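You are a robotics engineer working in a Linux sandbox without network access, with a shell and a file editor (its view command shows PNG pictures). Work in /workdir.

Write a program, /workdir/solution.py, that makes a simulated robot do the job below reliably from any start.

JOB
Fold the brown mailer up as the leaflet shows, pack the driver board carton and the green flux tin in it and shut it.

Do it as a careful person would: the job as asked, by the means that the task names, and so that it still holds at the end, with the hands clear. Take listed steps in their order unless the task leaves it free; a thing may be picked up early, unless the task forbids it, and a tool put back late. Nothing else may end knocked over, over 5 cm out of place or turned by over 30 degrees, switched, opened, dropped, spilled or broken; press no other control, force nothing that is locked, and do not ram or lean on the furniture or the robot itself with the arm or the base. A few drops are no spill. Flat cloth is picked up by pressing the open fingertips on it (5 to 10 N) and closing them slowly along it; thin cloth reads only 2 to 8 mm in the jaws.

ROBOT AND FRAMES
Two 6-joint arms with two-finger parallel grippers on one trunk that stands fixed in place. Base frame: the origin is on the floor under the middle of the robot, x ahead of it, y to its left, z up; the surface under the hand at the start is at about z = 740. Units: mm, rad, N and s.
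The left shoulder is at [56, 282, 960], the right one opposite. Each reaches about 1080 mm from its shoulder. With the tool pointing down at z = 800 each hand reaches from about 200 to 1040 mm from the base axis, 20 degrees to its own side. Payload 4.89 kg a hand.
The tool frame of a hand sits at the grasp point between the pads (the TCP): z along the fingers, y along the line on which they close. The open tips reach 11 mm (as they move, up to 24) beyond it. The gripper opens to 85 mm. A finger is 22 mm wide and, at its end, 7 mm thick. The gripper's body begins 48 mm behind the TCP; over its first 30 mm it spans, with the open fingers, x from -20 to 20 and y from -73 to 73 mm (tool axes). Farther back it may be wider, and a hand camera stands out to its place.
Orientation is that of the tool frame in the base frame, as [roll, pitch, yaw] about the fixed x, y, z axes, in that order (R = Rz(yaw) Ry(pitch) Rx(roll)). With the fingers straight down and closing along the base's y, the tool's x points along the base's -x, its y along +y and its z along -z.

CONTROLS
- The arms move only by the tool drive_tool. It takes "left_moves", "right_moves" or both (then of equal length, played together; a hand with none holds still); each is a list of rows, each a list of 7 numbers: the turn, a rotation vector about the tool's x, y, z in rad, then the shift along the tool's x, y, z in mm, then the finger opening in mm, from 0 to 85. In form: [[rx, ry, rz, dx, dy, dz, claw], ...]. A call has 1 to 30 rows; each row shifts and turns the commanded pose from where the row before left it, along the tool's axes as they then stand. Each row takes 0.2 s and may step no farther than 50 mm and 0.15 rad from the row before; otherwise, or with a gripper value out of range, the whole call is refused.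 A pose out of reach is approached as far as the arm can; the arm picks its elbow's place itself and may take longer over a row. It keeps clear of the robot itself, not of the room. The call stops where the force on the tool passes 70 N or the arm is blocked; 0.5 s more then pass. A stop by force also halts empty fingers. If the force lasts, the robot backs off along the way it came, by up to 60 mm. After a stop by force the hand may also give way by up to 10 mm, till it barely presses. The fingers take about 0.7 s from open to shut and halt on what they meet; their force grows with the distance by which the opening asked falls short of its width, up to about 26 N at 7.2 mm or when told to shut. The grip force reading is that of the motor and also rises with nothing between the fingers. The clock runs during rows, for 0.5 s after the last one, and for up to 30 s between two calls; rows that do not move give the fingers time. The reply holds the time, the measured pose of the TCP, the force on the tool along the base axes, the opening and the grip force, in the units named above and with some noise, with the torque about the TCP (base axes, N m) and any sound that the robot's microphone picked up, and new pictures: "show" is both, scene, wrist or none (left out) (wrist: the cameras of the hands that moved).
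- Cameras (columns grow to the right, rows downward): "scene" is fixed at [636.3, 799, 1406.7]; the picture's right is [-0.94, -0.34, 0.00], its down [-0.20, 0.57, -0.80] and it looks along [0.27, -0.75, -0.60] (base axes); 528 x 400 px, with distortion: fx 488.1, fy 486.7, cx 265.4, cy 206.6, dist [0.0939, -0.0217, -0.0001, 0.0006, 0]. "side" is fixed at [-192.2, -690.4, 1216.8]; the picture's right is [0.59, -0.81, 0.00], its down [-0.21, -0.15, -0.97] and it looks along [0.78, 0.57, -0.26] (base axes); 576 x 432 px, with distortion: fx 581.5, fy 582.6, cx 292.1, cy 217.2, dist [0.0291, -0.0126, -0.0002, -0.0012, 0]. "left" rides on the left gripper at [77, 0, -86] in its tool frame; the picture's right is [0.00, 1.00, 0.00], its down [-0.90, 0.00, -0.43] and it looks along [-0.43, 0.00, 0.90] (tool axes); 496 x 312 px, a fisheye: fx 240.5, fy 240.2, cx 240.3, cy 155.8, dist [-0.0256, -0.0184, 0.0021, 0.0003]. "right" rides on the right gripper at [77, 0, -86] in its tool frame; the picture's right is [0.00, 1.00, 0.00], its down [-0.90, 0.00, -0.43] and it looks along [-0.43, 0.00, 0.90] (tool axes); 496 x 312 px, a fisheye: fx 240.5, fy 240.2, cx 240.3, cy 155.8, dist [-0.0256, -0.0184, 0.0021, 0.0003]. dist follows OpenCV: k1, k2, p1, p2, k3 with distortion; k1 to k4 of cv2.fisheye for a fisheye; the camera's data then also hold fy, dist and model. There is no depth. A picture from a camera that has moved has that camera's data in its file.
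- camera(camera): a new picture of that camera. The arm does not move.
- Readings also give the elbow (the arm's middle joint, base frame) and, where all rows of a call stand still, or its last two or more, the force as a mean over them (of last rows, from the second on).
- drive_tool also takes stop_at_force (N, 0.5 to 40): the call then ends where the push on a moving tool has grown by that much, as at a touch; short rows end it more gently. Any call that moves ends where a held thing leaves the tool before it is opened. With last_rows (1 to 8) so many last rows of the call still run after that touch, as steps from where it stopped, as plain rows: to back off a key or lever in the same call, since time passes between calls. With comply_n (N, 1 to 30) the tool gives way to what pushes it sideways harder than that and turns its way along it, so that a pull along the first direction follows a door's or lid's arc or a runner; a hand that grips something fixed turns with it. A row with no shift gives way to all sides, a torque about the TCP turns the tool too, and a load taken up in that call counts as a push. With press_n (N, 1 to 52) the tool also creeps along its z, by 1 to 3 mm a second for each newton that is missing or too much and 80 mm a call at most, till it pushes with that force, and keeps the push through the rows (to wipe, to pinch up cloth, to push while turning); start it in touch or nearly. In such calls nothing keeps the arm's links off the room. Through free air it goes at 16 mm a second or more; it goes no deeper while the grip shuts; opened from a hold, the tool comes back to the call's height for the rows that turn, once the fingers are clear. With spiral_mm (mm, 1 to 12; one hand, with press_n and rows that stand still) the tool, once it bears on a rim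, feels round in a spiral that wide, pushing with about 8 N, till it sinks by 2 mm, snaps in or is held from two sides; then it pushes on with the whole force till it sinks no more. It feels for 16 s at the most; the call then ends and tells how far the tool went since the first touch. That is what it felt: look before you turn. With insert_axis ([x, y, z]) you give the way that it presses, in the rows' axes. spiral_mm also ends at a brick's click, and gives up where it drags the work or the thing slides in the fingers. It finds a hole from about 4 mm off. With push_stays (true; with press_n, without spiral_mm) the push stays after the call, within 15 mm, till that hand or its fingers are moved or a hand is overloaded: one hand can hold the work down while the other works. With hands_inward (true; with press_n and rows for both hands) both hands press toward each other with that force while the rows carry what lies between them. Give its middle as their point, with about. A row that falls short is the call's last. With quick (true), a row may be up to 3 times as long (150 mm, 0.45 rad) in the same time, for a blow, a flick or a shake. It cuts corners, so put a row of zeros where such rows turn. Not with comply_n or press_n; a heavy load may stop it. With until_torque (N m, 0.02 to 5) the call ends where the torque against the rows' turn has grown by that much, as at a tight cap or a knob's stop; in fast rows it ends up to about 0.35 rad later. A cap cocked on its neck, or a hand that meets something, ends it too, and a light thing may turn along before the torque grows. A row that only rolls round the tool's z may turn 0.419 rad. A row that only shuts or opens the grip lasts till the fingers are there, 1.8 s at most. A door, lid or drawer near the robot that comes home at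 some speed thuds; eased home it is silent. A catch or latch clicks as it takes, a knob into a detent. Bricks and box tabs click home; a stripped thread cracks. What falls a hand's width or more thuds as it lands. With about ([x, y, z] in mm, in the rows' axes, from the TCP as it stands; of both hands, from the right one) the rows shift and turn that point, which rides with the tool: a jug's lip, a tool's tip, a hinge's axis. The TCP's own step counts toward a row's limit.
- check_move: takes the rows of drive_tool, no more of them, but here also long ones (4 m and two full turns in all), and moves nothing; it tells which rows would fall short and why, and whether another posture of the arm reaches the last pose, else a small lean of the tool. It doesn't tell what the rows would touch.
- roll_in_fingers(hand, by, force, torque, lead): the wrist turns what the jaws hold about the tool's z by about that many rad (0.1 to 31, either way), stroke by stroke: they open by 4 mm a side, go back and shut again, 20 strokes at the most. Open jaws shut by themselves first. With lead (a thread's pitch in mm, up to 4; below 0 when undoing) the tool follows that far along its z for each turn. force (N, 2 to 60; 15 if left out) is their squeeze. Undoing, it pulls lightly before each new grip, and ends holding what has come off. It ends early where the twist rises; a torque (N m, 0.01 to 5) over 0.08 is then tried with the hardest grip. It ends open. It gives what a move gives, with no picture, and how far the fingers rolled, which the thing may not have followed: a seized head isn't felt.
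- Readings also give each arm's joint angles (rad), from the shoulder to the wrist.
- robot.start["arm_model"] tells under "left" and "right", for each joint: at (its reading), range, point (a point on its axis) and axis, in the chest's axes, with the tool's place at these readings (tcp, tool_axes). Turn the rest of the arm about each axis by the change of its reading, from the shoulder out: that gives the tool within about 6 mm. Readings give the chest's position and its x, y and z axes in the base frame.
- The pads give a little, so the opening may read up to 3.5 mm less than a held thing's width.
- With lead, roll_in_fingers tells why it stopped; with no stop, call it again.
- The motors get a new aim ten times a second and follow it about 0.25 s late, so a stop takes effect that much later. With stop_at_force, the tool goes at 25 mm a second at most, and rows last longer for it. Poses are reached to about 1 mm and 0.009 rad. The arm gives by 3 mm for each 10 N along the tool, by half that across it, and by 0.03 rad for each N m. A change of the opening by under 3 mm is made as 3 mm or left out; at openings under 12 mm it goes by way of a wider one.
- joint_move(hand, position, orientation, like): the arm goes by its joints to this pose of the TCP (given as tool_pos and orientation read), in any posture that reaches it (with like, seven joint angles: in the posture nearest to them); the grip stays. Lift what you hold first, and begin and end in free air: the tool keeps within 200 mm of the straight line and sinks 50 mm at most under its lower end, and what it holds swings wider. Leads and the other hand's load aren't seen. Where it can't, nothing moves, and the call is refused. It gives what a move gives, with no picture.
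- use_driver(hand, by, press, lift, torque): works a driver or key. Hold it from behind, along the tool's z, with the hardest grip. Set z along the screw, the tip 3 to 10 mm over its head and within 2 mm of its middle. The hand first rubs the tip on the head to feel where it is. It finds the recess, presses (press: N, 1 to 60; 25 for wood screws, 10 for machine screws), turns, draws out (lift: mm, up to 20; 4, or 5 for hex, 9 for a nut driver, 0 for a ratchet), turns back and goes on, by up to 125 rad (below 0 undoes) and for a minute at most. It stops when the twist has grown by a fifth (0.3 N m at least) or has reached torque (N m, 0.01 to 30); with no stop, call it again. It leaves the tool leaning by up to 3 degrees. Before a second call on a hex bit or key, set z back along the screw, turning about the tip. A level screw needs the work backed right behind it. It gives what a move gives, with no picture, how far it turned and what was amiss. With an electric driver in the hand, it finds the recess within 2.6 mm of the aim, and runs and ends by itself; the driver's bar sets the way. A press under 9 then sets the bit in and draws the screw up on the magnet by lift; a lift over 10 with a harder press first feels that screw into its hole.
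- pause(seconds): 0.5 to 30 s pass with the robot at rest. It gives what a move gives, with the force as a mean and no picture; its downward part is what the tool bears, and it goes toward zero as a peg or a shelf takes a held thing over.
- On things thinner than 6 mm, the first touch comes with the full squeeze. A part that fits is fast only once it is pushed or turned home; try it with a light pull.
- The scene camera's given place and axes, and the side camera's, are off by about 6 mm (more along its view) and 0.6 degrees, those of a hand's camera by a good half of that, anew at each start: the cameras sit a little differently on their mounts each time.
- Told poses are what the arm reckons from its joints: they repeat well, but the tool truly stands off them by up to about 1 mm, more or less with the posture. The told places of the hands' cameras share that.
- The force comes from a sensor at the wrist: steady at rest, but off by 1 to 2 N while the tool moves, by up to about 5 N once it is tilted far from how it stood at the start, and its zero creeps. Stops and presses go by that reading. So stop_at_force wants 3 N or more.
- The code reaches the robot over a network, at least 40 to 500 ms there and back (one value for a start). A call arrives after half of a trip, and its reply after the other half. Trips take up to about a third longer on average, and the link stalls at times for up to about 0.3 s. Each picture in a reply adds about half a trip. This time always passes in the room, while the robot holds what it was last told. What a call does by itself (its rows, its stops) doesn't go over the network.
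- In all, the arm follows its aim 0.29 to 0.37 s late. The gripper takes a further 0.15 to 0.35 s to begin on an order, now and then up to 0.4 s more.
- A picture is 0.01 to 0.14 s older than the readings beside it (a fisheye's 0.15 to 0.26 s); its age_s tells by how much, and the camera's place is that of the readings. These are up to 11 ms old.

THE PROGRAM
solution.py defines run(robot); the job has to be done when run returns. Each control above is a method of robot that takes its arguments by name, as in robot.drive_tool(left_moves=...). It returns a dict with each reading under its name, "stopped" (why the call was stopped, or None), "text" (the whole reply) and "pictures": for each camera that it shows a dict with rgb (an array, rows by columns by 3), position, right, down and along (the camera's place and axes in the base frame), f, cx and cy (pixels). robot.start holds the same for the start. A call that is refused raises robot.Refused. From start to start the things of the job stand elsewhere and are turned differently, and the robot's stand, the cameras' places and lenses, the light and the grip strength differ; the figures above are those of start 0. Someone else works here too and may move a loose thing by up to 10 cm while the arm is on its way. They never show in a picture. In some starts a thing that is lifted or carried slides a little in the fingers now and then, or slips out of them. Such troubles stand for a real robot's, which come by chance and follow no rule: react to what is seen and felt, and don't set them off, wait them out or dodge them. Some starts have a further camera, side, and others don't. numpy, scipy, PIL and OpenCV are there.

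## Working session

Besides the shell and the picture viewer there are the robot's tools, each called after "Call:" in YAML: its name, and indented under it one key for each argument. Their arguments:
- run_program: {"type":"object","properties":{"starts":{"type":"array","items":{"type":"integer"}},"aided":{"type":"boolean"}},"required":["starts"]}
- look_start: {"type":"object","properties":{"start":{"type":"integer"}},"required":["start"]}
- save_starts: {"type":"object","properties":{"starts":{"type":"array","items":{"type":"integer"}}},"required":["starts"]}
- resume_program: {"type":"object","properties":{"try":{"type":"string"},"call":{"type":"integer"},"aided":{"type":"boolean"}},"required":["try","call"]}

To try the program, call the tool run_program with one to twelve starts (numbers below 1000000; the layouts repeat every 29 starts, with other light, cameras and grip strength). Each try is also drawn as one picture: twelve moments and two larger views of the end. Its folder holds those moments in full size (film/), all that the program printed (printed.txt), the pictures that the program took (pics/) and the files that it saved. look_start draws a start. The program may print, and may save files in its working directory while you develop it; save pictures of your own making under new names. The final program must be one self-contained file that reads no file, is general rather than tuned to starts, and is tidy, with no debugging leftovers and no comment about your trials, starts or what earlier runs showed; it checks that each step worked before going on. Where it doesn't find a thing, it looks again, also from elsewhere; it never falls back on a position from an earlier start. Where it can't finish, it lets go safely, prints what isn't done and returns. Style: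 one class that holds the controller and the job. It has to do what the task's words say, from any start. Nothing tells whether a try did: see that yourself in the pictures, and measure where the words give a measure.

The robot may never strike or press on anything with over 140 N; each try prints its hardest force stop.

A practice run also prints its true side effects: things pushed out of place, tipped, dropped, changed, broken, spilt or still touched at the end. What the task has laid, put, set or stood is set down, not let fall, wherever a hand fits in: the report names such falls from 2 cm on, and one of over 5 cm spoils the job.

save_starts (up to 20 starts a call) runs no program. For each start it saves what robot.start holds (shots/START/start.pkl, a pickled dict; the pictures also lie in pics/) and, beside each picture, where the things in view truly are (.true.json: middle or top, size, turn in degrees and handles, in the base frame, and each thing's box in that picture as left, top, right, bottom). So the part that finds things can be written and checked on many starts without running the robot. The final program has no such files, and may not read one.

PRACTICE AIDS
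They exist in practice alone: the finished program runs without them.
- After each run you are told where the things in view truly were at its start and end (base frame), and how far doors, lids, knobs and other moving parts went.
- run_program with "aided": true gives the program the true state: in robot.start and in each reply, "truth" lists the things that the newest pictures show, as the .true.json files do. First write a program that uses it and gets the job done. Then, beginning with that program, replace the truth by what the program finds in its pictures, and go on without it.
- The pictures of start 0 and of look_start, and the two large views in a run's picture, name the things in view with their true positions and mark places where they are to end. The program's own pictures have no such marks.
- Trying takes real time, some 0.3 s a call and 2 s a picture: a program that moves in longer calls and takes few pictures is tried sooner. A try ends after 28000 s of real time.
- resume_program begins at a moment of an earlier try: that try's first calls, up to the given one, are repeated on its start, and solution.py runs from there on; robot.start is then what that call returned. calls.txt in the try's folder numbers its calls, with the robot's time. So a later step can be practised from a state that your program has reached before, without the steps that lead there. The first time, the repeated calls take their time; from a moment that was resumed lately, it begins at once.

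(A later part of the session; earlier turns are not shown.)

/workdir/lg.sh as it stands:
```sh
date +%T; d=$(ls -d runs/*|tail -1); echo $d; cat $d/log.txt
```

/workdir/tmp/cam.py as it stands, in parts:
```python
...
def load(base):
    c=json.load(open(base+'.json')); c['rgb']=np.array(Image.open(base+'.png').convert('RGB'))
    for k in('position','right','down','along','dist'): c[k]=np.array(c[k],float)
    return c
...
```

Call:
run_program:
  starts: [3]
  aided: true

```text
start 3: the program ran to its end; ended at 57 s after 27 calls; force stops 0; side effects: mailer right inner is still touched; picture: runs/011_start3/film.png
truly, at the start (base frame, mm): brown mailer middle [785.0, 204.0, 741.0], turned -89.0 degrees; driver board carton middle [734.0, -98.0, 748.0], turned -85.0 degrees; brown mailer inside top [789.0, 204.0, 743.0], turned -89.0 degrees; green flux tin middle [921.0, -22.0, 748.0], turned -5.0 degrees; duster middle [749.0, -226.0, 757.0], its own corners [[815.0, -136.0, 741.0], [849.0, -231.0, 746.0], [680.0, -238.0, 749.0], [695.0, -149.0, 741.0]], 25% lying open; brown mailer left front ear middle [699.0, 318.0, 741.0], turned to -0.0 degrees (shut 90.0, open 0.0); brown mailer front wall middle [699.0, 204.0, 741.0], turned to 0.0 degrees (shut 90.0, open 0.0); brown mailer left outer wall middle [783.0, 327.0, 741.0], turned to -0.0 degrees (shut 90.0, open 0.0); brown mailer left wall top middle [783.0, 359.0, 741.0], turned to 0.0 degrees (shut 90.0, open 0.0); brown mailer left inner wall middle [783.0, 391.0, 741.0], turned to 0.0 degrees (shut 90.0, open 0.0); brown mailer right inner wall middle [787.0, 18.0, 741.0], turned to 0.0 degrees (shut 90.0, open 0.0); brown mailer right front ear middle [702.0, 89.0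, 741.0], turned to -0.0 degrees (shut 90.0, open 0.0); brown mailer right wall top middle [786.0, 50.0, 741.0], turned to 0.0 degrees (shut 90.0, open 0.0); green wax stick middle [940.0, -190.0, 775.0], turned -90.0 degrees; brown mailer left back ear middle [868.0, 320.0, 741.0], turned to 0.0 degrees (shut 90.0, open 0.0); blue polishing block middle [940.0, -260.0, 766.0], turned -90.0 degrees
truly, at the end (base frame, mm): brown mailer middle [658.0, 179.0, 742.0], turned -85.0 degrees; driver board carton middle [734.0, -98.0, 748.0], turned -85.0 degrees; brown mailer inside top [662.0, 179.0, 743.0], turned -85.0 degrees; green flux tin middle [921.0, -22.0, 748.0], turned -5.0 degrees; brown mailer right inner wall middle [674.0, -7.0, 741.0], turned to 1.2 degrees (shut 90.0, open 0.0); brown mailer right wall top middle [672.0, 24.0, 741.0], turned to -1.0 degrees (shut 90.0, open 0.0); brown mailer right outer wall middle [669.0, 56.0, 742.0], turned to -0.1 degrees (shut 90.0, open 0.0); brown mailer right back ear middle [739.0, 70.0, 765.0], turned to 1.2 degrees (shut 90.0, open 0.0); brown mailer left lid wing middle [752.0, 290.0, 844.0], turned to 6.1 degrees (shut 90.0, open 0.0); brown mailer right front ear middle [584.0, 57.0, 741.0], turned to 0.0 degrees (shut 90.0, open 0.0); brown mailer right lid wing middle [774.0, 85.0, 843.0], turned to -5.0 degrees (shut 90.0, open 0.0); brown mailer tuck flap middle [787.0, 190.0, 919.0], turned to 1.5 degrees (shut 90.0, open 0.0); brown mailer lid middle [763.0, 188.0, 843.0], turned to 14.8 degrees (shut 90.0, open 0.0); brown mailer left back ear middle [720.0, 299.0, 765.0], turned to 0.1 degrees (shut 90.0, open 0.0); brown mailer back wall middle [730.0, 185.0, 766.0], turned to 57.2 degrees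 (shut 90.0, open 0.0); brown mailer front wall middle [574.0, 171.0, 741.0], turned to -1.4 degrees (shut 90.0, open 0.0)
truly, parts that move: brown mailer left front ear turns from 90 (shut) to 0 (open) degrees: -0 at the start, -0 to -0 on the way, 0 at the end; brown mailer front wall turns from 90 (shut) to 0 (open) degrees: 0 at the start, -1.5 to 0.1 on the way, -1.4 at the end; brown mailer left outer wall turns from 90 (shut) to 0 (open) degrees: -0 at the start, -0 to 0.3 on the way, 0.2 at the end; brown mailer left wall top turns from 90 (shut) to 0 (open) degrees: 0 at the start, -0.1 to 0 on the way, -0.1 at the end; brown mailer left inner wall turns from 90 (shut) to 0 (open) degrees: 0 at the start, 0 to 0 on the way, 0 at the end; brown mailer right inner wall turns from 90 (shut) to 0 (open) degrees: 0 at the start, 0 to 1.3 on the way, 1.2 at the end; brown mailer right front ear turns from 90 (shut) to 0 (open) degrees: -0 at the start, -0 to -0 on the way, 0 at the end; brown mailer right wall top turns from 90 (shut) to 0 (open) degrees: 0 at the start, -1 to 0 on the way, -1 at the end
```

```bash
cd /workdir; sh lg.sh
```

```text
10:52:28
runs/011_start3
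[press] 6s L(0.8 35.9 2.9)g65F(-0.3 -4.0 18.9) RF(-0 -0 -1) |box(-1 0 1)0 
[drag] 10s L(22.2 -80.8 -2.9)g74F(0.2 3.1 10.4) RF(0 -1 -1) |box(14 -102 1)0 
   NOTE stopped in row 1 (left hand): the held thing left the tool; the commanded pose is now the measured one
[up] 11s L(22.6 -83.1 29.1)g69F(-0.4 0.5 -0.3) RF(-0 -0 -1) STOP row 1 (left hand): the held thing left the tool; the commanded pose i |box(14 -102 1)0 
[press] 14s L(0.5 35.3 2.3)g72F(-0.2 -4.9 16.3) RF(-1 -0 -0) |box(0 0 1)0 
[drag] 17s L(8.7 21.2 2.1)g71F(0.3 2.3 11.9) RF(0 -0 -1) |box(5 -12 1)0 
   NOTE stopped in row 1 (left hand): the held thing left the tool; the commanded pose is now the measured one
[up] 18s L(8.2 19.7 39.2)g80F(0.6 0.3 -0.7) RF(0 -1 -1) STOP row 1 (left hand): the held thing left the tool; the commanded pose i |box(5 -12 2)0 
[ready] 20s L(-190.8 -59.6 170.2)g0F(1.7 1.7 -0.2) R(189.6 -60.6 170.0)g0F(-1.0 0.1 -0.6) |box(0 0 2)0 
[pre] 24s L(-104.8 242.8 13.4)g0F(1.8 3.2 1.2) R(39.3 -95.6 10.6)g0F(-1.9 0.3 -0.1) |box(0 0 2)0 
[seesaw] 26s LF(2 4 1) R(39.3 -95.1 -13.1)g0F(-1.6 0.1 0.0) |box(-0 -4 12)0 t19 bw=-1 fw=-2
{'name': 'brown mailer tuck flap', 'centre': [904.0, 185.0, 830.0], 'handles': [[921.0, 185.0, 835.0]], 'moves': 'turns', 'axis': [0.01, -1.0, 0.0], 'pivot': [880.0, 185.0, 822.0], 'now': 0.0, 'shut_open': [90.0, 0.0]} {'name': 'brown mailer lid', 'centre': [828.0, 184.0, 805.0], 'moves': 'turns', 'axis': [0.01, -1.0, 0.0], 'pivot': [776.0, 184.0, 788.0], 'now': -0.1, 'shut_open': [90.0, 0.0]}
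[under] 28s L(-58.2 242.8 13.0)g0F(2.1 3.6 0.7) RF(-2 -0 -0) |box(-0 -4 12)0 t19 bw=-1 fw=-2
[rel] 30s LF(2 3 1) R(39.5 -95.6 15.2)g0F(-1.4 0.8 -1.0) |box(-0 -4 12)0 t18 bw=-1 fw=-2 llW=1
[press] 33s LF(1 3 -1) R(44.5 16.4 2.9)g0F(1.7 1.3 13.9) |box(1 -3 1)-1 bw=14 fw=-1 llW=21 l=8 rbe=1 row=1
[50] 37s L(-58.2 185.3 129.9)g0F(2.3 4.4 -0.4) RF(3 -3 30) |box(1 -3 1)-1 bw=44 fw=-1 llW=6 l=10 rbe=1 row=1 tf=1
[100] 40s L(-57.7 37.2 189.2)g0F(3.3 9.0 0.7) RF(0 -8 30) |box(1 -9 1)5 bw=69 fw=-1 llW=6 l=36 rbe=1 rlW=-18 tf=9
[40] 42s L(-62.3 207.7 107.6)g0e(-4 1 3)F(-7.2 8.1 6.8) RF(-1 -4 30) |box(1 -8 1)5 bw=21 fw=-1 llW=6 l=27 rbe=1 rlW=-5 tf=4
[press] 47s LF(2 4 1) R(171.3 18.5 2.6)g0F(-3.2 -6.4 29.1) |box(4 -13 2)4 bw=29 fw=-1 llW=6 l=14 rbe=1 riw=1 rlW=-5 rwt=-1 tf=2
[135] 51s L(-58.1 -66.6 148.8)g0F(2.5 4.4 1.3) RF(-1 -5 31) |box(4 -13 2)4 llW=6 l=28 rbe=1 riw=1 rlW=-5 row=-1 tf=2
[hold] 54s L(-58.1 -66.5 148.9)g0F(1.9 3.9 1.4) R(171.3 18.8 2.5)g0F(-2.6 -4.9 31.0) |box(4 -13 2)4 llW=6 l=28 rbe=1 riw=1 rlW=-5 row=-1 tf=2
[60] 57s L(-130.0 159.4 151.7)g0F(2.1 3.7 0.6) RF(-1 -5 31) |box(4 -13 2)4 bw=57 fw=-1 llW=6 l=15 rbe=1 riw=1 rlW=-5 rwt=-1 tf=2
```

```bash
cd /workdir; ls; ls runs dev tmp; cat go.sh lg.sh; cat dev/lib.py; cat dev/e2.py
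```

```text
__pycache__
dev
go.sh
lg.sh
pics
runs
shots
solution.py
start0
tmp
dev:
e1.py
e2.py
kin.py
lib.py

runs:
003_start3
004_start3
005_start3
006_start3
007_start3
008_start3
009_start3
010_start3
011_start3

tmp:
a.png
b.png
cam.py
hand.py
mont.py
ov.py
ov0.png
ov12.png
ov24.png
parts.py
rect.py
s0.png
top.py
cat dev/lib.py "$@" > solution.py; python3 -m py_compile solution.py; date +%T
date +%T; d=$(ls -d runs/*|tail -1); echo $d; cat $d/log.txt
import numpy as np, time
from scipy.spatial.transform import Rotation as Rot
np.set_printoptions(precision=1,suppress=True,linewidth=200)
L,Rr='left','right'
def V(*a): return np.array(a,float)
def unit(v): v=np.array(v,float); return v/np.linalg.norm(v)
def rot(axis,deg): return Rot.from_rotvec(unit(axis)*np.radians(deg)).as_matrix()
X,Y,Z=np.eye(3)
def axes(z,x):
    z=unit(z); x=np.array(x,float); x=unit(x-z*(x@z)); return np.column_stack([x,np.cross(z,x),z])
def tipz(g): return np.sqrt(57.5**2-(g/2-5.7)**2)-33.0
class Far(Exception): pass
class C:
    def __init__(s,r):
        s.r=r; s.last=r.start; s.cmd={}; s.g={}
        for h in(L,Rr):
            s.sync(h); g=r.start[h+'_finger_gap']; s.g[h]=0 if g<6 else min(85,g)
        s.parts={}; s.B=None; s.read(r.start)
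    def meas(s,h): return np.array(s.last[h+'_tool_pos']),Rot.from_euler('xyz',s.last[h+'_orientation']).as_matrix()
    def sync(s,h): s.cmd[h]=s.meas(h)
    def read(s,o):
        if 'left_tool_pos' in o: s.last=o
        s.now={}
        for t in o.get('truth') or []:
            n=t['name'].replace('brown mailer ','')
            s.parts[n]=t
            if 'now' in t: s.now[n]=t['now']
    def setB(s):
        m=s.parts['brown mailer']; s.B=(V(m['centre'][0],m['centre'][1],740),rot(Z,m['yaw']))
    def W(s,p,R,off=(0,0,0),g=0):
        """pose in blank frame of the tip point (plus tool offset) -> TCP pose"""
        o,Q=s.B; R=Q@R
        return o+Q@np.array(p,float)-R@(V(0,0,tipz(g))+off),R,g
    def out(s,*a):
        with open('log.txt','a') as f: print(*a,file=f)
    def log(s,tag='',hands=(L,Rr)):
        o=s.last; m=s.parts.get('brown mailer'); t=f"[{tag}] {o['clock']:.0f}s"
        f=lambda v,k=1:'('+' '.join(f'{x:.{k}f}' for x in v)+')'
        for h in(L,Rr):
            p,R=s.meas(h); Q=s.B[1] if s.B else np.eye(3); b=s.B[0] if s.B else 0
            t+=' '+h[0].upper()
            if h in hands: t+=f(Q.T@(p+R[:,2]*tipz(o[h+'_finger_gap'])-b))+f"g{o[h+'_finger_gap']:.0f}"
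            if h in hands and np.linalg.norm(p-s.cmd[h][0])>2: t+='e'+f(Q.T@(p-s.cmd[h][0]),0)
            t+='F'+f(Q.T@np.array(o[h+'_ft_force']),1 if h in hands else 0)
        if o['stopped']: t+=' STOP '+str(o['stopped'])[11:80]
        for k in o:
            if 'sound' in k or 'heard' in k: t+=f' {k}={o[k]}'
        sh=lambda n:''.join(w[0] if w!='wing' else 'W' for w in n.split())
        if m:
            d=s.B[1].T@(V(*m['centre'])-s.B[0]); dy=(m['yaw']-np.degrees(np.arctan2(s.B[1][1,0],s.B[1][0,0]))+180)%360-180
            t+=f" |box{f(d,0)}{dy:.0f}"+(f" t{m['tilt']}" if m['tilt'] else '')+' '+' '.join(f'{sh(n)}={a:.0f}' for n,a in sorted(s.now.items()) if abs(a)>0.5)
        s.out(t)
    def move(s,left=None,right=None,step=40,turn=0.13,hold=0,tag=None,**kw):
        paths={h:(p if isinstance(p,list) else [p]) for h,p in((L,left),(Rr,right)) if p is not None}
        n=max(len(p) for p in paths.values()); seq={h:[] for h in paths}; cur={h:(*s.cmd[h],s.g[h]) for h in paths}
        for i in range(n):
            nx={h:p[min(i,len(p)-1)] for h,p in paths.items()}
            rv={h:Rot.from_matrix(cur[h][1].T@nx[h][1]).as_rotvec() for h in paths}
            k=int(max(1,*[np.ceil(max(np.linalg.norm(nx[h][0]-cur[h][0])/step,np.linalg.norm(rv[h])/turn)-1e-6) for h in paths]))
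            for h in paths:
                for j in range(1,k+1):
                    seq[h].append((cur[h][0]+(nx[h][0]-cur[h][0])*j/k,cur[h][1]@Rot.from_rotvec(rv[h]*j/k).as_matrix(),nx[h][2]))
            cur=nx
        for h in paths: seq[h]+=[seq[h][-1]]*hold
        N=len(seq[h])
        for a in range(0,N,30):
            args=dict(kw)
            if a+30<N: args.pop('show',None)
            for h in paths:
                rows=[]; p0,R0=s.cmd[h]
                for p,R,g in seq[h][a:a+30]:
                    rows.append([float(x) for x in(*Rot.from_matrix(R0.T@R).as_rotvec(),*(R0.T@(p-p0)),g)]); p0,R0=p,R
                args[h+'_moves']=rows; s.cmd[h]=(p0,R0); s.g[h]=g
            o=s.r.drive_tool(**args); s.read(o)
            note=o['text'].split(']]')[-1].strip()
            if note and 'as much as was asked' not in note: s.out('   NOTE',note[:400])
            if not o['stopped'] and 'press_n' not in kw and any(np.linalg.norm(s.meas(h)[0]-s.cmd[h][0])>20 for h in paths):
                s.log('FAR '+str(tag)); raise Far
            if o['stopped'] or 'press_n' in kw or 'comply_n' in kw:
                for h in paths: s.sync(h)
                if o['stopped']: break
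        if tag is not None: s.log(tag,paths)
        return o
    def rel(s,h,d,g=None,**kw):
        p,R=s.cmd[h]; return s.move(**{h:(p+s.B[1]@np.array(d,float),R,s.g[h] if g is None else g)},**kw)
    def pic(s,*cams):
        for c in cams: o=s.r.camera(camera=c); s.read(o)
        return o
    def wait(s,t,tag=None):
        s.read(s.r.pause(seconds=t))
        if tag is not None: s.log(tag)
    def press(s,h,n=25,tag='press'):
        R=s.cmd[h][1]
        return s.rel(h,[0,0,0],hold=2,press_n=n,push_stays=True,insert_axis=[float(x) for x in R.T@-Z],tag=tag)
def cs(a): return np.cos(np.radians(a)),np.sin(np.radians(a))
def lean(out,a,cam=1):
    """hand leaning toward 'out' by a degrees; cam=1: camera on the out side"""
    out=V(*out,0); c,s=cs(a)
    return axes(-out*s-Z*c,cam*(out*c-Z*s))
TIP=np.array([[sx*11,sy*7.5,0] for sx in(-1,1) for sy in(-1,1)]+[[sx*10,sy*13,-6] for sx in(-1,1) for sy in(-1,1)],float)
def hand(d,cam):
    """d: from tip to wrist; cam: side on which the camera stands"""
    return axes(-unit(d),cam)
def tilt(out,a): 
    c,s=cs(a); return unit(V(*out,0))*s+Z*c
def touch(p,n,R,gap=1.5):
    """tip centre when the tip rests on the plane through p with normal n"""
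    return V(*p)+n*(gap+np.max(-(TIP@R.T)@n))
SIDE={L:-1,Rr:1}
OTHER={L:Rr,Rr:L}
class J(C):
    def ready(s,h,z=170):
        k=SIDE[h]; return s.W([k*190,-60,z],hand(tilt((k,0),25),-Y))
    def hold(s,h,x,y,a=30,n=30,**kw):
        k=SIDE[h]; R=hand(tilt((k,0),a),-Y); p=touch((x,y,3),Z,R,4)
        s.move(**{h:[s.W(p+Z*75,R),s.W(p+Z*15,R),s.W(p,R)]},**kw)
        s.press(h,n)
    def lift(s,h,z=75):
        p,R=s.cmd[h]; return (p+Z*z,R,s.g[h])
    def drag(s,goal):
        for _ in range(2):
            s.setB(); D=hand(Z,-Y)
            if np.linalg.norm(s.B[0][:2]-goal)<3: break
            s.move(left=[s.W([0,35,60],D,g=70),s.W([0,35,6],D,g=70)])
            s.press(L,12); p,R=s.cmd[L]; Q=rot(Z,-90)@s.B[1].T
            s.move(left=(V(*goal,740)+Q@(p-s.B[0]),Q@R,70),step=10,hold=1,press_n=12,tag='drag')
            s.rel(L,[0,0,40],tag='up')
        s.setB()
    def back(s):
        P=hand(tilt((-1,0),60),Z)
        peg=lambda a,x=-58,r=186: s.W([x,56.5+r*cs(a)[0]+12*cs(a)[1],1.5+r*cs(a)[1]-22*cs(a)[0]],P)
        S=hand(tilt((1,0),20),-Y)
        s.move(left=[s.W([-140,200,120],hand(tilt((-1,0),30),-Y+X)),s.W([-115,243,50],P),s.W([-105,243,13],P)],right=[s.W([40,-95,60],S),s.W([40,-95,10],S)],tag='pre')
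        s.move(right=s.W([40,-95,-14],S),step=6,tag='seesaw')
        s.pic('left'); s.out(s.parts.get('tuck flap'),s.parts.get('lid'))
        s.move(left=s.W([-58,243,13],P),step=15,tag='under')
        s.move(right=s.W([40,-95,15],S),step=8,tag='rel')
        s.hold(Rr,45,15)
        s.move(left=[peg(a) for a in range(15,51,5)],tag='50')
        s.move(left=[peg(a) for a in range(55,101,5)],tag='100')
        s.pic('scene')
        s.move(left=[peg(a) for a in range(90,39,-10)],tag='40')
        s.move(right=s.lift(Rr,30)); s.hold(Rr,172,20)
        s.move(left=[peg(a) for a in range(45,136,5)],tag='135')
        s.wait(2,'hold'); s.pic('scene')
        s.move(left=[peg(a) for a in range(125,59,-10)]+[peg(60,-130)],tag='60')
def run(robot):
    c=J(robot); c.setB()
    c.drag(V(668,180)); c.move(left=c.ready(L),right=c.ready(Rr),tag='ready')
    c.back()
```

```bash
cd /workdir; cat dev/kin.py; cat tmp/cam.py; cat tmp/mont.py; ls runs/011_start3 runs/011_start3/film; cat runs/011_start3/calls.txt | cut -c1-200
```

```text
import numpy as np,pickle
from scipy.spatial.transform import Rotation as Rot
class Arm:
    def __init__(s,m):
        k=[0,1,3,4,5,6]
        s.at=np.array(m['at'])[k]; s.rng=np.array(m['range'])[k]; s.pt=np.array(m['point'])[k]+[0,0,960]; s.ax=np.array(m['axis'])[k]
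        s.ax/=np.linalg.norm(s.ax,axis=1)[:,None]
        s.tcp=np.array(m['tcp'])+[0,0,960]; s.R=Rot.from_matrix(np.array(m['tool_axes']).T).as_matrix()
    def fk(s,q):
        R=np.eye(3); t=np.zeros(3); P=[];A=[]
        for i in range(6):
            P.append(R@s.pt[i]+t); A.append(R@s.ax[i])
            Q=Rot.from_rotvec(s.ax[i]*(q[i]-s.at[i])).as_matrix()
            t=R@(s.pt[i]-Q@s.pt[i])+t; R=R@Q
        return R@s.tcp+t,R@s.R,np.array(P),np.array(A)
    def ik(s,p,R,q=None,n=60):
        q=(s.at if q is None else q).copy()
        for _ in range(n):
            t,Q,P,A=s.fk(q); e=np.r_[p-t,200*Rot.from_matrix(R@Q.T).as_rotvec()]
            if np.linalg.norm(e)<0.05: break
            J=np.c_[np.cross(A,t-P),200*A].T
            d=J.T@np.linalg.solve(J@J.T+100*np.eye(6),e); q=q+d*min(1,0.3/np.abs(d).max())
            q=np.clip(q,s.rng[:,0],s.rng[:,1])
        return q,np.linalg.norm(e)
st=pickle.load(open('/workdir/shots/0/start.pkl','rb'))
ARM={h:Arm(st['arm_model'][h]) for h in('left','right')}
import json,numpy as np,cv2
from PIL import Image
def load(base):
    c=json.load(open(base+'.json')); c['rgb']=np.array(Image.open(base+'.png').convert('RGB'))
    for k in('position','right','down','along','dist'): c[k]=np.array(c[k],float)
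    return c
def project(c,P):
    d=np.asarray(P,float)-c['position']; x,y,z=d@c['right'],d@c['down'],d@c['along']; k=c['dist']
    if c['model']=='fisheye':
        r=np.hypot(x,y)+1e-9; t=np.arctan2(r,z); t2=t*t
        s=t*(1+t2*(k[0]+t2*(k[1]+t2*(k[2]+t2*k[3]))))/r; u,v=x*s,y*s
    else:
        z=np.maximum(z,1e-3);x,y=x/z,y/z; r2=x*x+y*y; s=1+r2*(k[0]+r2*(k[1]+r2*k[4]))
        u=x*s+2*k[2]*x*y+k[3]*(r2+2*x*x); v=y*s+k[2]*(r2+2*y*y)+2*k[3]*x*y
    return np.stack([u*c['f']+c['cx'],v*c['fy']+c['cy']],-1)
def plane(c,o,ex,ey,xs,ys):
    X,Y=np.meshgrid(xs,ys); P=np.array(o)+X[...,None]*np.array(ex)+Y[...,None]*np.array(ey)
    uv=project(c,P).astype(np.float32)
    return cv2.remap(c['rgb'],uv[...,0],uv[...,1],cv2.INTER_CUBIC)
import sys
from PIL import Image, ImageDraw
# usage: mont.py out scale cols files...
out=sys.argv[1]; sc=float(sys.argv[2]); cols=int(sys.argv[3]); fs=sys.argv[4:]
ims=[Image.open(f).convert('RGB') for f in fs]
ims=[im.resize((int(im.width*sc),int(im.height*sc)),Image.BICUBIC) for im in ims]
w=max(i.width for i in ims);h=max(i.height for i in ims)
W=Image.new('RGB',(w*cols,h*((len(ims)+cols-1)//cols)))
for k,(im,f) in enumerate(zip(ims,fs)):
    ImageDraw.Draw(im).text((4,4),f.split('/')[-1],fill=(255,255,0))
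    W.paste(im,(k%cols*w,k//cols*h))
W.save(out)
runs/011_start3:
calls.txt
film
film.png
log.txt
pics
printed.txt
solution.py

runs/011_start3/film:
00_0s.png
01_6s.png
02_11s.png
03_17s.png
04_24s.png
05_30s.png
06_37s.png
07_40s.png
08_45s.png
09_51s.png
10_54s.png
11_57s.png
1 3.2 s drive_tool
2 5.6 s drive_tool
3 9.8 s drive_tool
4 10.7 s drive_tool
5 12.2 s drive_tool
6 14.3 s drive_tool
7 16.8 s drive_tool
8 17.9 s drive_tool
9 20.4 s drive_tool
10 24.4 s drive_tool
11 26.1 s drive_tool
12 26.3 s camera
13 28.0 s drive_tool
14 29.7 s drive_tool
15 31.9 s drive_tool
16 33.4 s drive_tool
17 36.8 s drive_tool
18 39.6 s drive_tool
19 39.8 s camera
20 42.0 s drive_tool
21 43.0 s drive_tool
22 45.3 s drive_tool
23 46.7 s drive_tool
24 51.4 s drive_tool
25 54.1 s pause
26 54.3 s camera
27 57.0 s drive_tool
```

View /workdir/runs/011_start3/film.png

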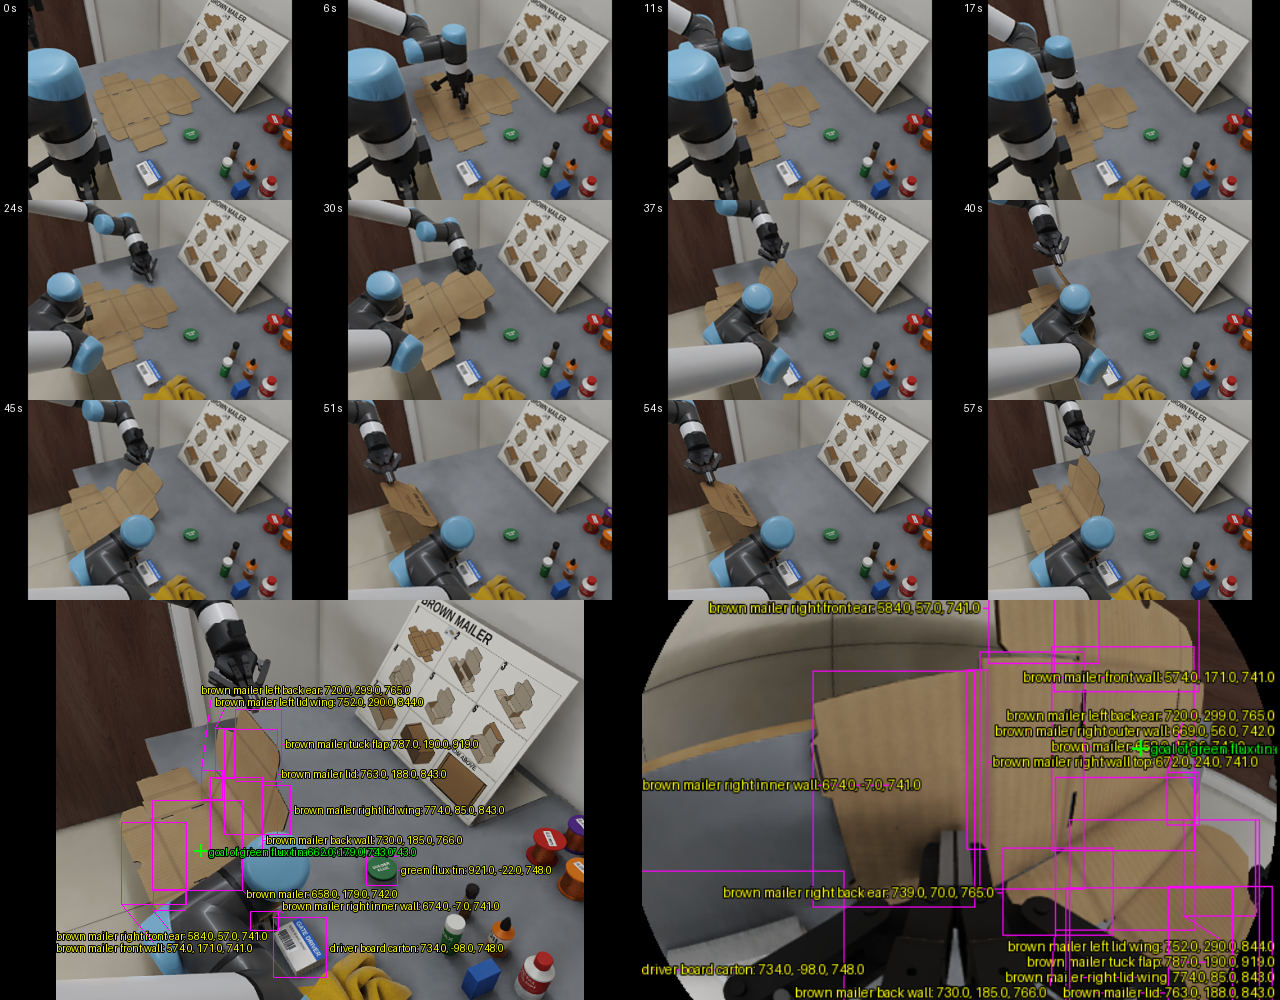

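```bash
cd /workdir; cat runs/011_start3/log.txt; ls start0/pics pics; cat shots/3/pics/000_scene.true.json | head -c 5000
```

```text
[press] 6s L(0.8 35.9 2.9)g65F(-0.3 -4.0 18.9) RF(-0 -0 -1) |box(-1 0 1)0 
[drag] 10s L(22.2 -80.8 -2.9)g74F(0.2 3.1 10.4) RF(0 -1 -1) |box(14 -102 1)0 
   NOTE stopped in row 1 (left hand): the held thing left the tool; the commanded pose is now the measured one
[up] 11s L(22.6 -83.1 29.1)g69F(-0.4 0.5 -0.3) RF(-0 -0 -1) STOP row 1 (left hand): the held thing left the tool; the commanded pose i |box(14 -102 1)0 
[press] 14s L(0.5 35.3 2.3)g72F(-0.2 -4.9 16.3) RF(-1 -0 -0) |box(0 0 1)0 
[drag] 17s L(8.7 21.2 2.1)g71F(0.3 2.3 11.9) RF(0 -0 -1) |box(5 -12 1)0 
   NOTE stopped in row 1 (left hand): the held thing left the tool; the commanded pose is now the measured one
[up] 18s L(8.2 19.7 39.2)g80F(0.6 0.3 -0.7) RF(0 -1 -1) STOP row 1 (left hand): the held thing left the tool; the commanded pose i |box(5 -12 2)0 
[ready] 20s L(-190.8 -59.6 170.2)g0F(1.7 1.7 -0.2) R(189.6 -60.6 170.0)g0F(-1.0 0.1 -0.6) |box(0 0 2)0 
[pre] 24s L(-104.8 242.8 13.4)g0F(1.8 3.2 1.2) R(39.3 -95.6 10.6)g0F(-1.9 0.3 -0.1) |box(0 0 2)0 
[seesaw] 26s LF(2 4 1) R(39.3 -95.1 -13.1)g0F(-1.6 0.1 0.0) |box(-0 -4 12)0 t19 bw=-1 fw=-2
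{'name': 'brown mailer tuck flap', 'centre': [904.0, 185.0, 830.0], 'handles': [[921.0, 185.0, 835.0]], 'moves': 'turns', 'axis': [0.01, -1.0, 0.0], 'pivot': [880.0, 185.0, 822.0], 'now': 0.0, 'shut_open': [90.0, 0.0]} {'name': 'brown mailer lid', 'centre': [828.0, 184.0, 805.0], 'moves': 'turns', 'axis': [0.01, -1.0, 0.0], 'pivot': [776.0, 184.0, 788.0], 'now': -0.1, 'shut_open': [90.0, 0.0]}
[under] 28s L(-58.2 242.8 13.0)g0F(2.1 3.6 0.7) RF(-2 -0 -0) |box(-0 -4 12)0 t19 bw=-1 fw=-2
[rel] 30s LF(2 3 1) R(39.5 -95.6 15.2)g0F(-1.4 0.8 -1.0) |box(-0 -4 12)0 t18 bw=-1 fw=-2 llW=1
[press] 33s LF(1 3 -1) R(44.5 16.4 2.9)g0F(1.7 1.3 13.9) |box(1 -3 1)-1 bw=14 fw=-1 llW=21 l=8 rbe=1 row=1
[50] 37s L(-58.2 185.3 129.9)g0F(2.3 4.4 -0.4) RF(3 -3 30) |box(1 -3 1)-1 bw=44 fw=-1 llW=6 l=10 rbe=1 row=1 tf=1
[100] 40s L(-57.7 37.2 189.2)g0F(3.3 9.0 0.7) RF(0 -8 30) |box(1 -9 1)5 bw=69 fw=-1 llW=6 l=36 rbe=1 rlW=-18 tf=9
[40] 42s L(-62.3 207.7 107.6)g0e(-4 1 3)F(-7.2 8.1 6.8) RF(-1 -4 30) |box(1 -8 1)5 bw=21 fw=-1 llW=6 l=27 rbe=1 rlW=-5 tf=4
[press] 47s LF(2 4 1) R(171.3 18.5 2.6)g0F(-3.2 -6.4 29.1) |box(4 -13 2)4 bw=29 fw=-1 llW=6 l=14 rbe=1 riw=1 rlW=-5 rwt=-1 tf=2
[135] 51s L(-58.1 -66.6 148.8)g0F(2.5 4.4 1.3) RF(-1 -5 31) |box(4 -13 2)4 llW=6 l=28 rbe=1 riw=1 rlW=-5 row=-1 tf=2
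[hold] 54s L(-58.1 -66.5 148.9)g0F(1.9 3.9 1.4) R(171.3 18.8 2.5)g0F(-2.6 -4.9 31.0) |box(4 -13 2)4 llW=6 l=28 rbe=1 riw=1 rlW=-5 row=-1 tf=2
[60] 57s L(-130.0 159.4 151.7)g0F(2.1 3.7 0.6) RF(-1 -5 31) |box(4 -13 2)4 bw=57 fw=-1 llW=6 l=15 rbe=1 riw=1 rlW=-5 rwt=-1 tf=2
pics:

start0/pics:
000_left.json
000_left.png
000_right.json
000_right.png
000_scene.json
000_scene.png
000_side.json
000_side.png
{"time_s": 0.0, "things": [{"name": "brown mailer", "centre": [785.0, 204.0, 741.0], "size": [186.0, 113.0, 3.0], "yaw": -89.0, "tilt": 0, "foot_top_z": [740.0, 743.0], "box": [160, 175, 252, 255]}, {"name": "driver board carton", "centre": [734.0, -98.0, 748.0], "size": [78.0, 48.0, 17.0], "yaw": -85.0, "tilt": 0, "foot_top_z": [740.0, 757.0], "box": [216, 317, 270, 377]}, {"name": "brown mailer inside", "top": [789.0, 204.0, 743.0], "size": [142.0, 86.0], "yaw": -89.0}, {"name": "green flux tin", "centre": [921.0, -22.0, 748.0], "size": [51.0, 51.0, 17.0], "yaw": -5.0, "tilt": 0, "foot_top_z": [740.0, 757.0], "box": [310, 256, 341, 285]}, {"name": "duster", "centre": [749.0, -226.0, 757.0], "corners": [[653.0, -260.0, 762.0], [712.0, -310.0, 741.0], [849.0, -231.0, 746.0], [815.0, -136.0, 741.0]], "top_z": 786.0, "own_corners": [[815.0, -136.0, 741.0], [849.0, -231.0, 746.0], [680.0, -238.0, 749.0], [695.0, -149.0, 741.0]], "lies_open": 0.25, "box": [230, 349, 357, 415]}, {"name": "brown mailer left front ear", "centre": [699.0, 318.0, 741.0], "handles": [[703.0, 338.0, 741.0]], "moves": "turns", "axis": [1.0, 0.01, 0.0], "pivot": [698.0, 293.0, 741.0], "now": -0.0, "shut_open": [90.0, 0.0], "box": [131, 177, 160, 200]}, {"name": "brown mailer front wall", "centre": [699.0, 204.0, 741.0], "moves": "turns", "axis": [-0.01, 1.0, 0.0], "pivot": [728.0, 204.0, 741.0], "now": 0.0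, "shut_open": [90.0, 0.0], "box": [133, 192, 192, 265]}, {"name": "brown mailer left outer wall", "centre": [783.0, 327.0, 741.0], "moves": "turns", "axis": [1.0, 0.01, 0.0], "pivot": [784.0, 298.0, 741.0], "now": -0.0, "shut_open": [90.0, 0.0], "box": [151, 159, 214, 191]}, {"name": "brown mailer left wall top", "centre": [783.0, 359.0, 741.0], "moves": "turns", "axis": [1.0, 0.01, 0.0], "pivot": [783.0, 356.0, 741.0], "now": 0.0, "shut_open": [90.0, 0.0], "box": [153, 158, 202, 173]}, {"name": "brown mailer left inner wall", "centre": [783.0, 391.0, 741.0], "handles": [[783.0, 412.0, 741.0]], "moves": "turns", "axis": [1.0, 0.01, 0.0], "pivot": [783.0, 363.0, 741.0], "now": 0.0, "shut_open": [90.0, 0.0], "box": [146, 143, 201, 172]}, {"name": "brown mailer right inner wall", "centre": [787.0, 18.0, 741.0], "handles": [[787.0, -3.0, 741.0]], "moves": "turns", "axis": [-1.0, -0.01, 0.0], "pivot": [786.0, 46.0, 741.0], "now": 0.0, "shut_open": [90.0, 0.0], "box": [208, 260, 279, 306]}, {"name": "brown mailer right front ear", "centre": [702.0, 89.0, 741.0], "handles": [[706.0, 69.0, 741.0]], "moves": "turns", "axis": [-1.0, -0.01, 0.0], "pivot": [699.0, 114.0, 741.0], "now": -0.0, "shut_open": [90.0, 0.0], "box": [162, 254, 200, 283]}, {"name": "brown mailer right wall top", "centre": [786.0, 50.0, 741.0], "moves": "turns", "axis": [-1.0, -0.01, 0.0], "pivot": [786.0, 53.0, 741.0], "now": 0.0, "shut_open": [90.0, 0.0], "box": [207, 257, 265, 280]}, {"name": "green wax stick", "centre": [940.0, -190.0, 775.0], "size": [27.0, 27.0, 70.0], "yaw": -90.0, "tilt": 0, "foot_top_z": [740.0, 810.0], "box": [383, 314, 410, 356]}, {"name": "brown mailer left back ear", "centre": [868.0, 320.0, 741.0], "handles": [[864.0, 340.0, 741.0]], "moves": "turns", "axis": [1.0, 0.01, 0.0], "pivot":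 [870.0, 295.0, 741.0], "now": 0.0, "shut_open": [90.0, 0.0], "box": [207, 157, 240, 176]}, {"name": "blue polishing block", "centre": [940.0, -260.0, 766.0], "size": [22.0, 40.0, 52.0], "yaw": -90.0, "tilt": 0, "foot_top_z": [740.0, 792.0], "box": [404, 358, 446, 401]}]}
```

```bash
cd /workdir; python3 - <<'E'
from PIL import Image
im=Image.open('runs/011_start3/film/04_24s.png'); print(im.size)
im.crop((300,0,528,260)).resize((912,1040),Image.BICUBIC).save('tmp/a.png')
E
ls tmp; python3 -c "
import pickle
s=pickle.load(open('shots/3/start.pkl','rb'))
print(s.keys()); print(s['text'])"
```

```text
(640, 400)
a.png
b.png
cam.py
hand.py
mont.py
ov.py
ov0.png
ov12.png
ov24.png
parts.py
rect.py
s0.png
top.py
dict_keys(['stopped', 'text', 'clock', 'left_tool_pos', 'left_orientation', 'left_ft_force', 'left_moment', 'left_finger_gap', 'left_grasp_force', 'left_joint angles', 'left_elbow', 'right_tool_pos', 'right_orientation', 'right_ft_force', 'right_moment', 'right_finger_gap', 'right_grasp_force', 'right_joint angles', 'right_elbow', 'chest position', 'chest axes', 'pictures', 'arm_model'])
clock: 0.0
left_tool_pos: [539.2, 337.0, 1019.5]
left_orientation: [-3.142, 0.0, -3.141]
left_ft_force: [0.0, 0.0, 0.0]
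left_moment: [0.0, 0.0, 0.0]
left_finger_gap: 85.2
left_grasp_force: 0.0
left_joint angles: [-0.108, -0.01, 0.0, 1.902, 1.89, 1.571, -0.108]
left_elbow: [55.9, 413.1, 1384.9]
right_tool_pos: [562.1, -212.6, 975.5]
right_orientation: [-3.141, -0.002, 3.141]
right_ft_force: [0.0, 0.0, 0.0]
right_moment: [0.0, 0.0, 0.0]
right_finger_gap: 85.2
right_grasp_force: 0.0
right_joint angles: [0.143, 0.164, 0.0, 1.833, 1.995, 1.571, 0.143]
right_elbow: [128.1, -403.0, 1379.0]
chest position: [0.2, -0.0, 959.9]
chest axes: [[1.0, 0.0, 0.0], [0.0, 1.0, 0.0], [0.0, 0.0, 1.0]]
```

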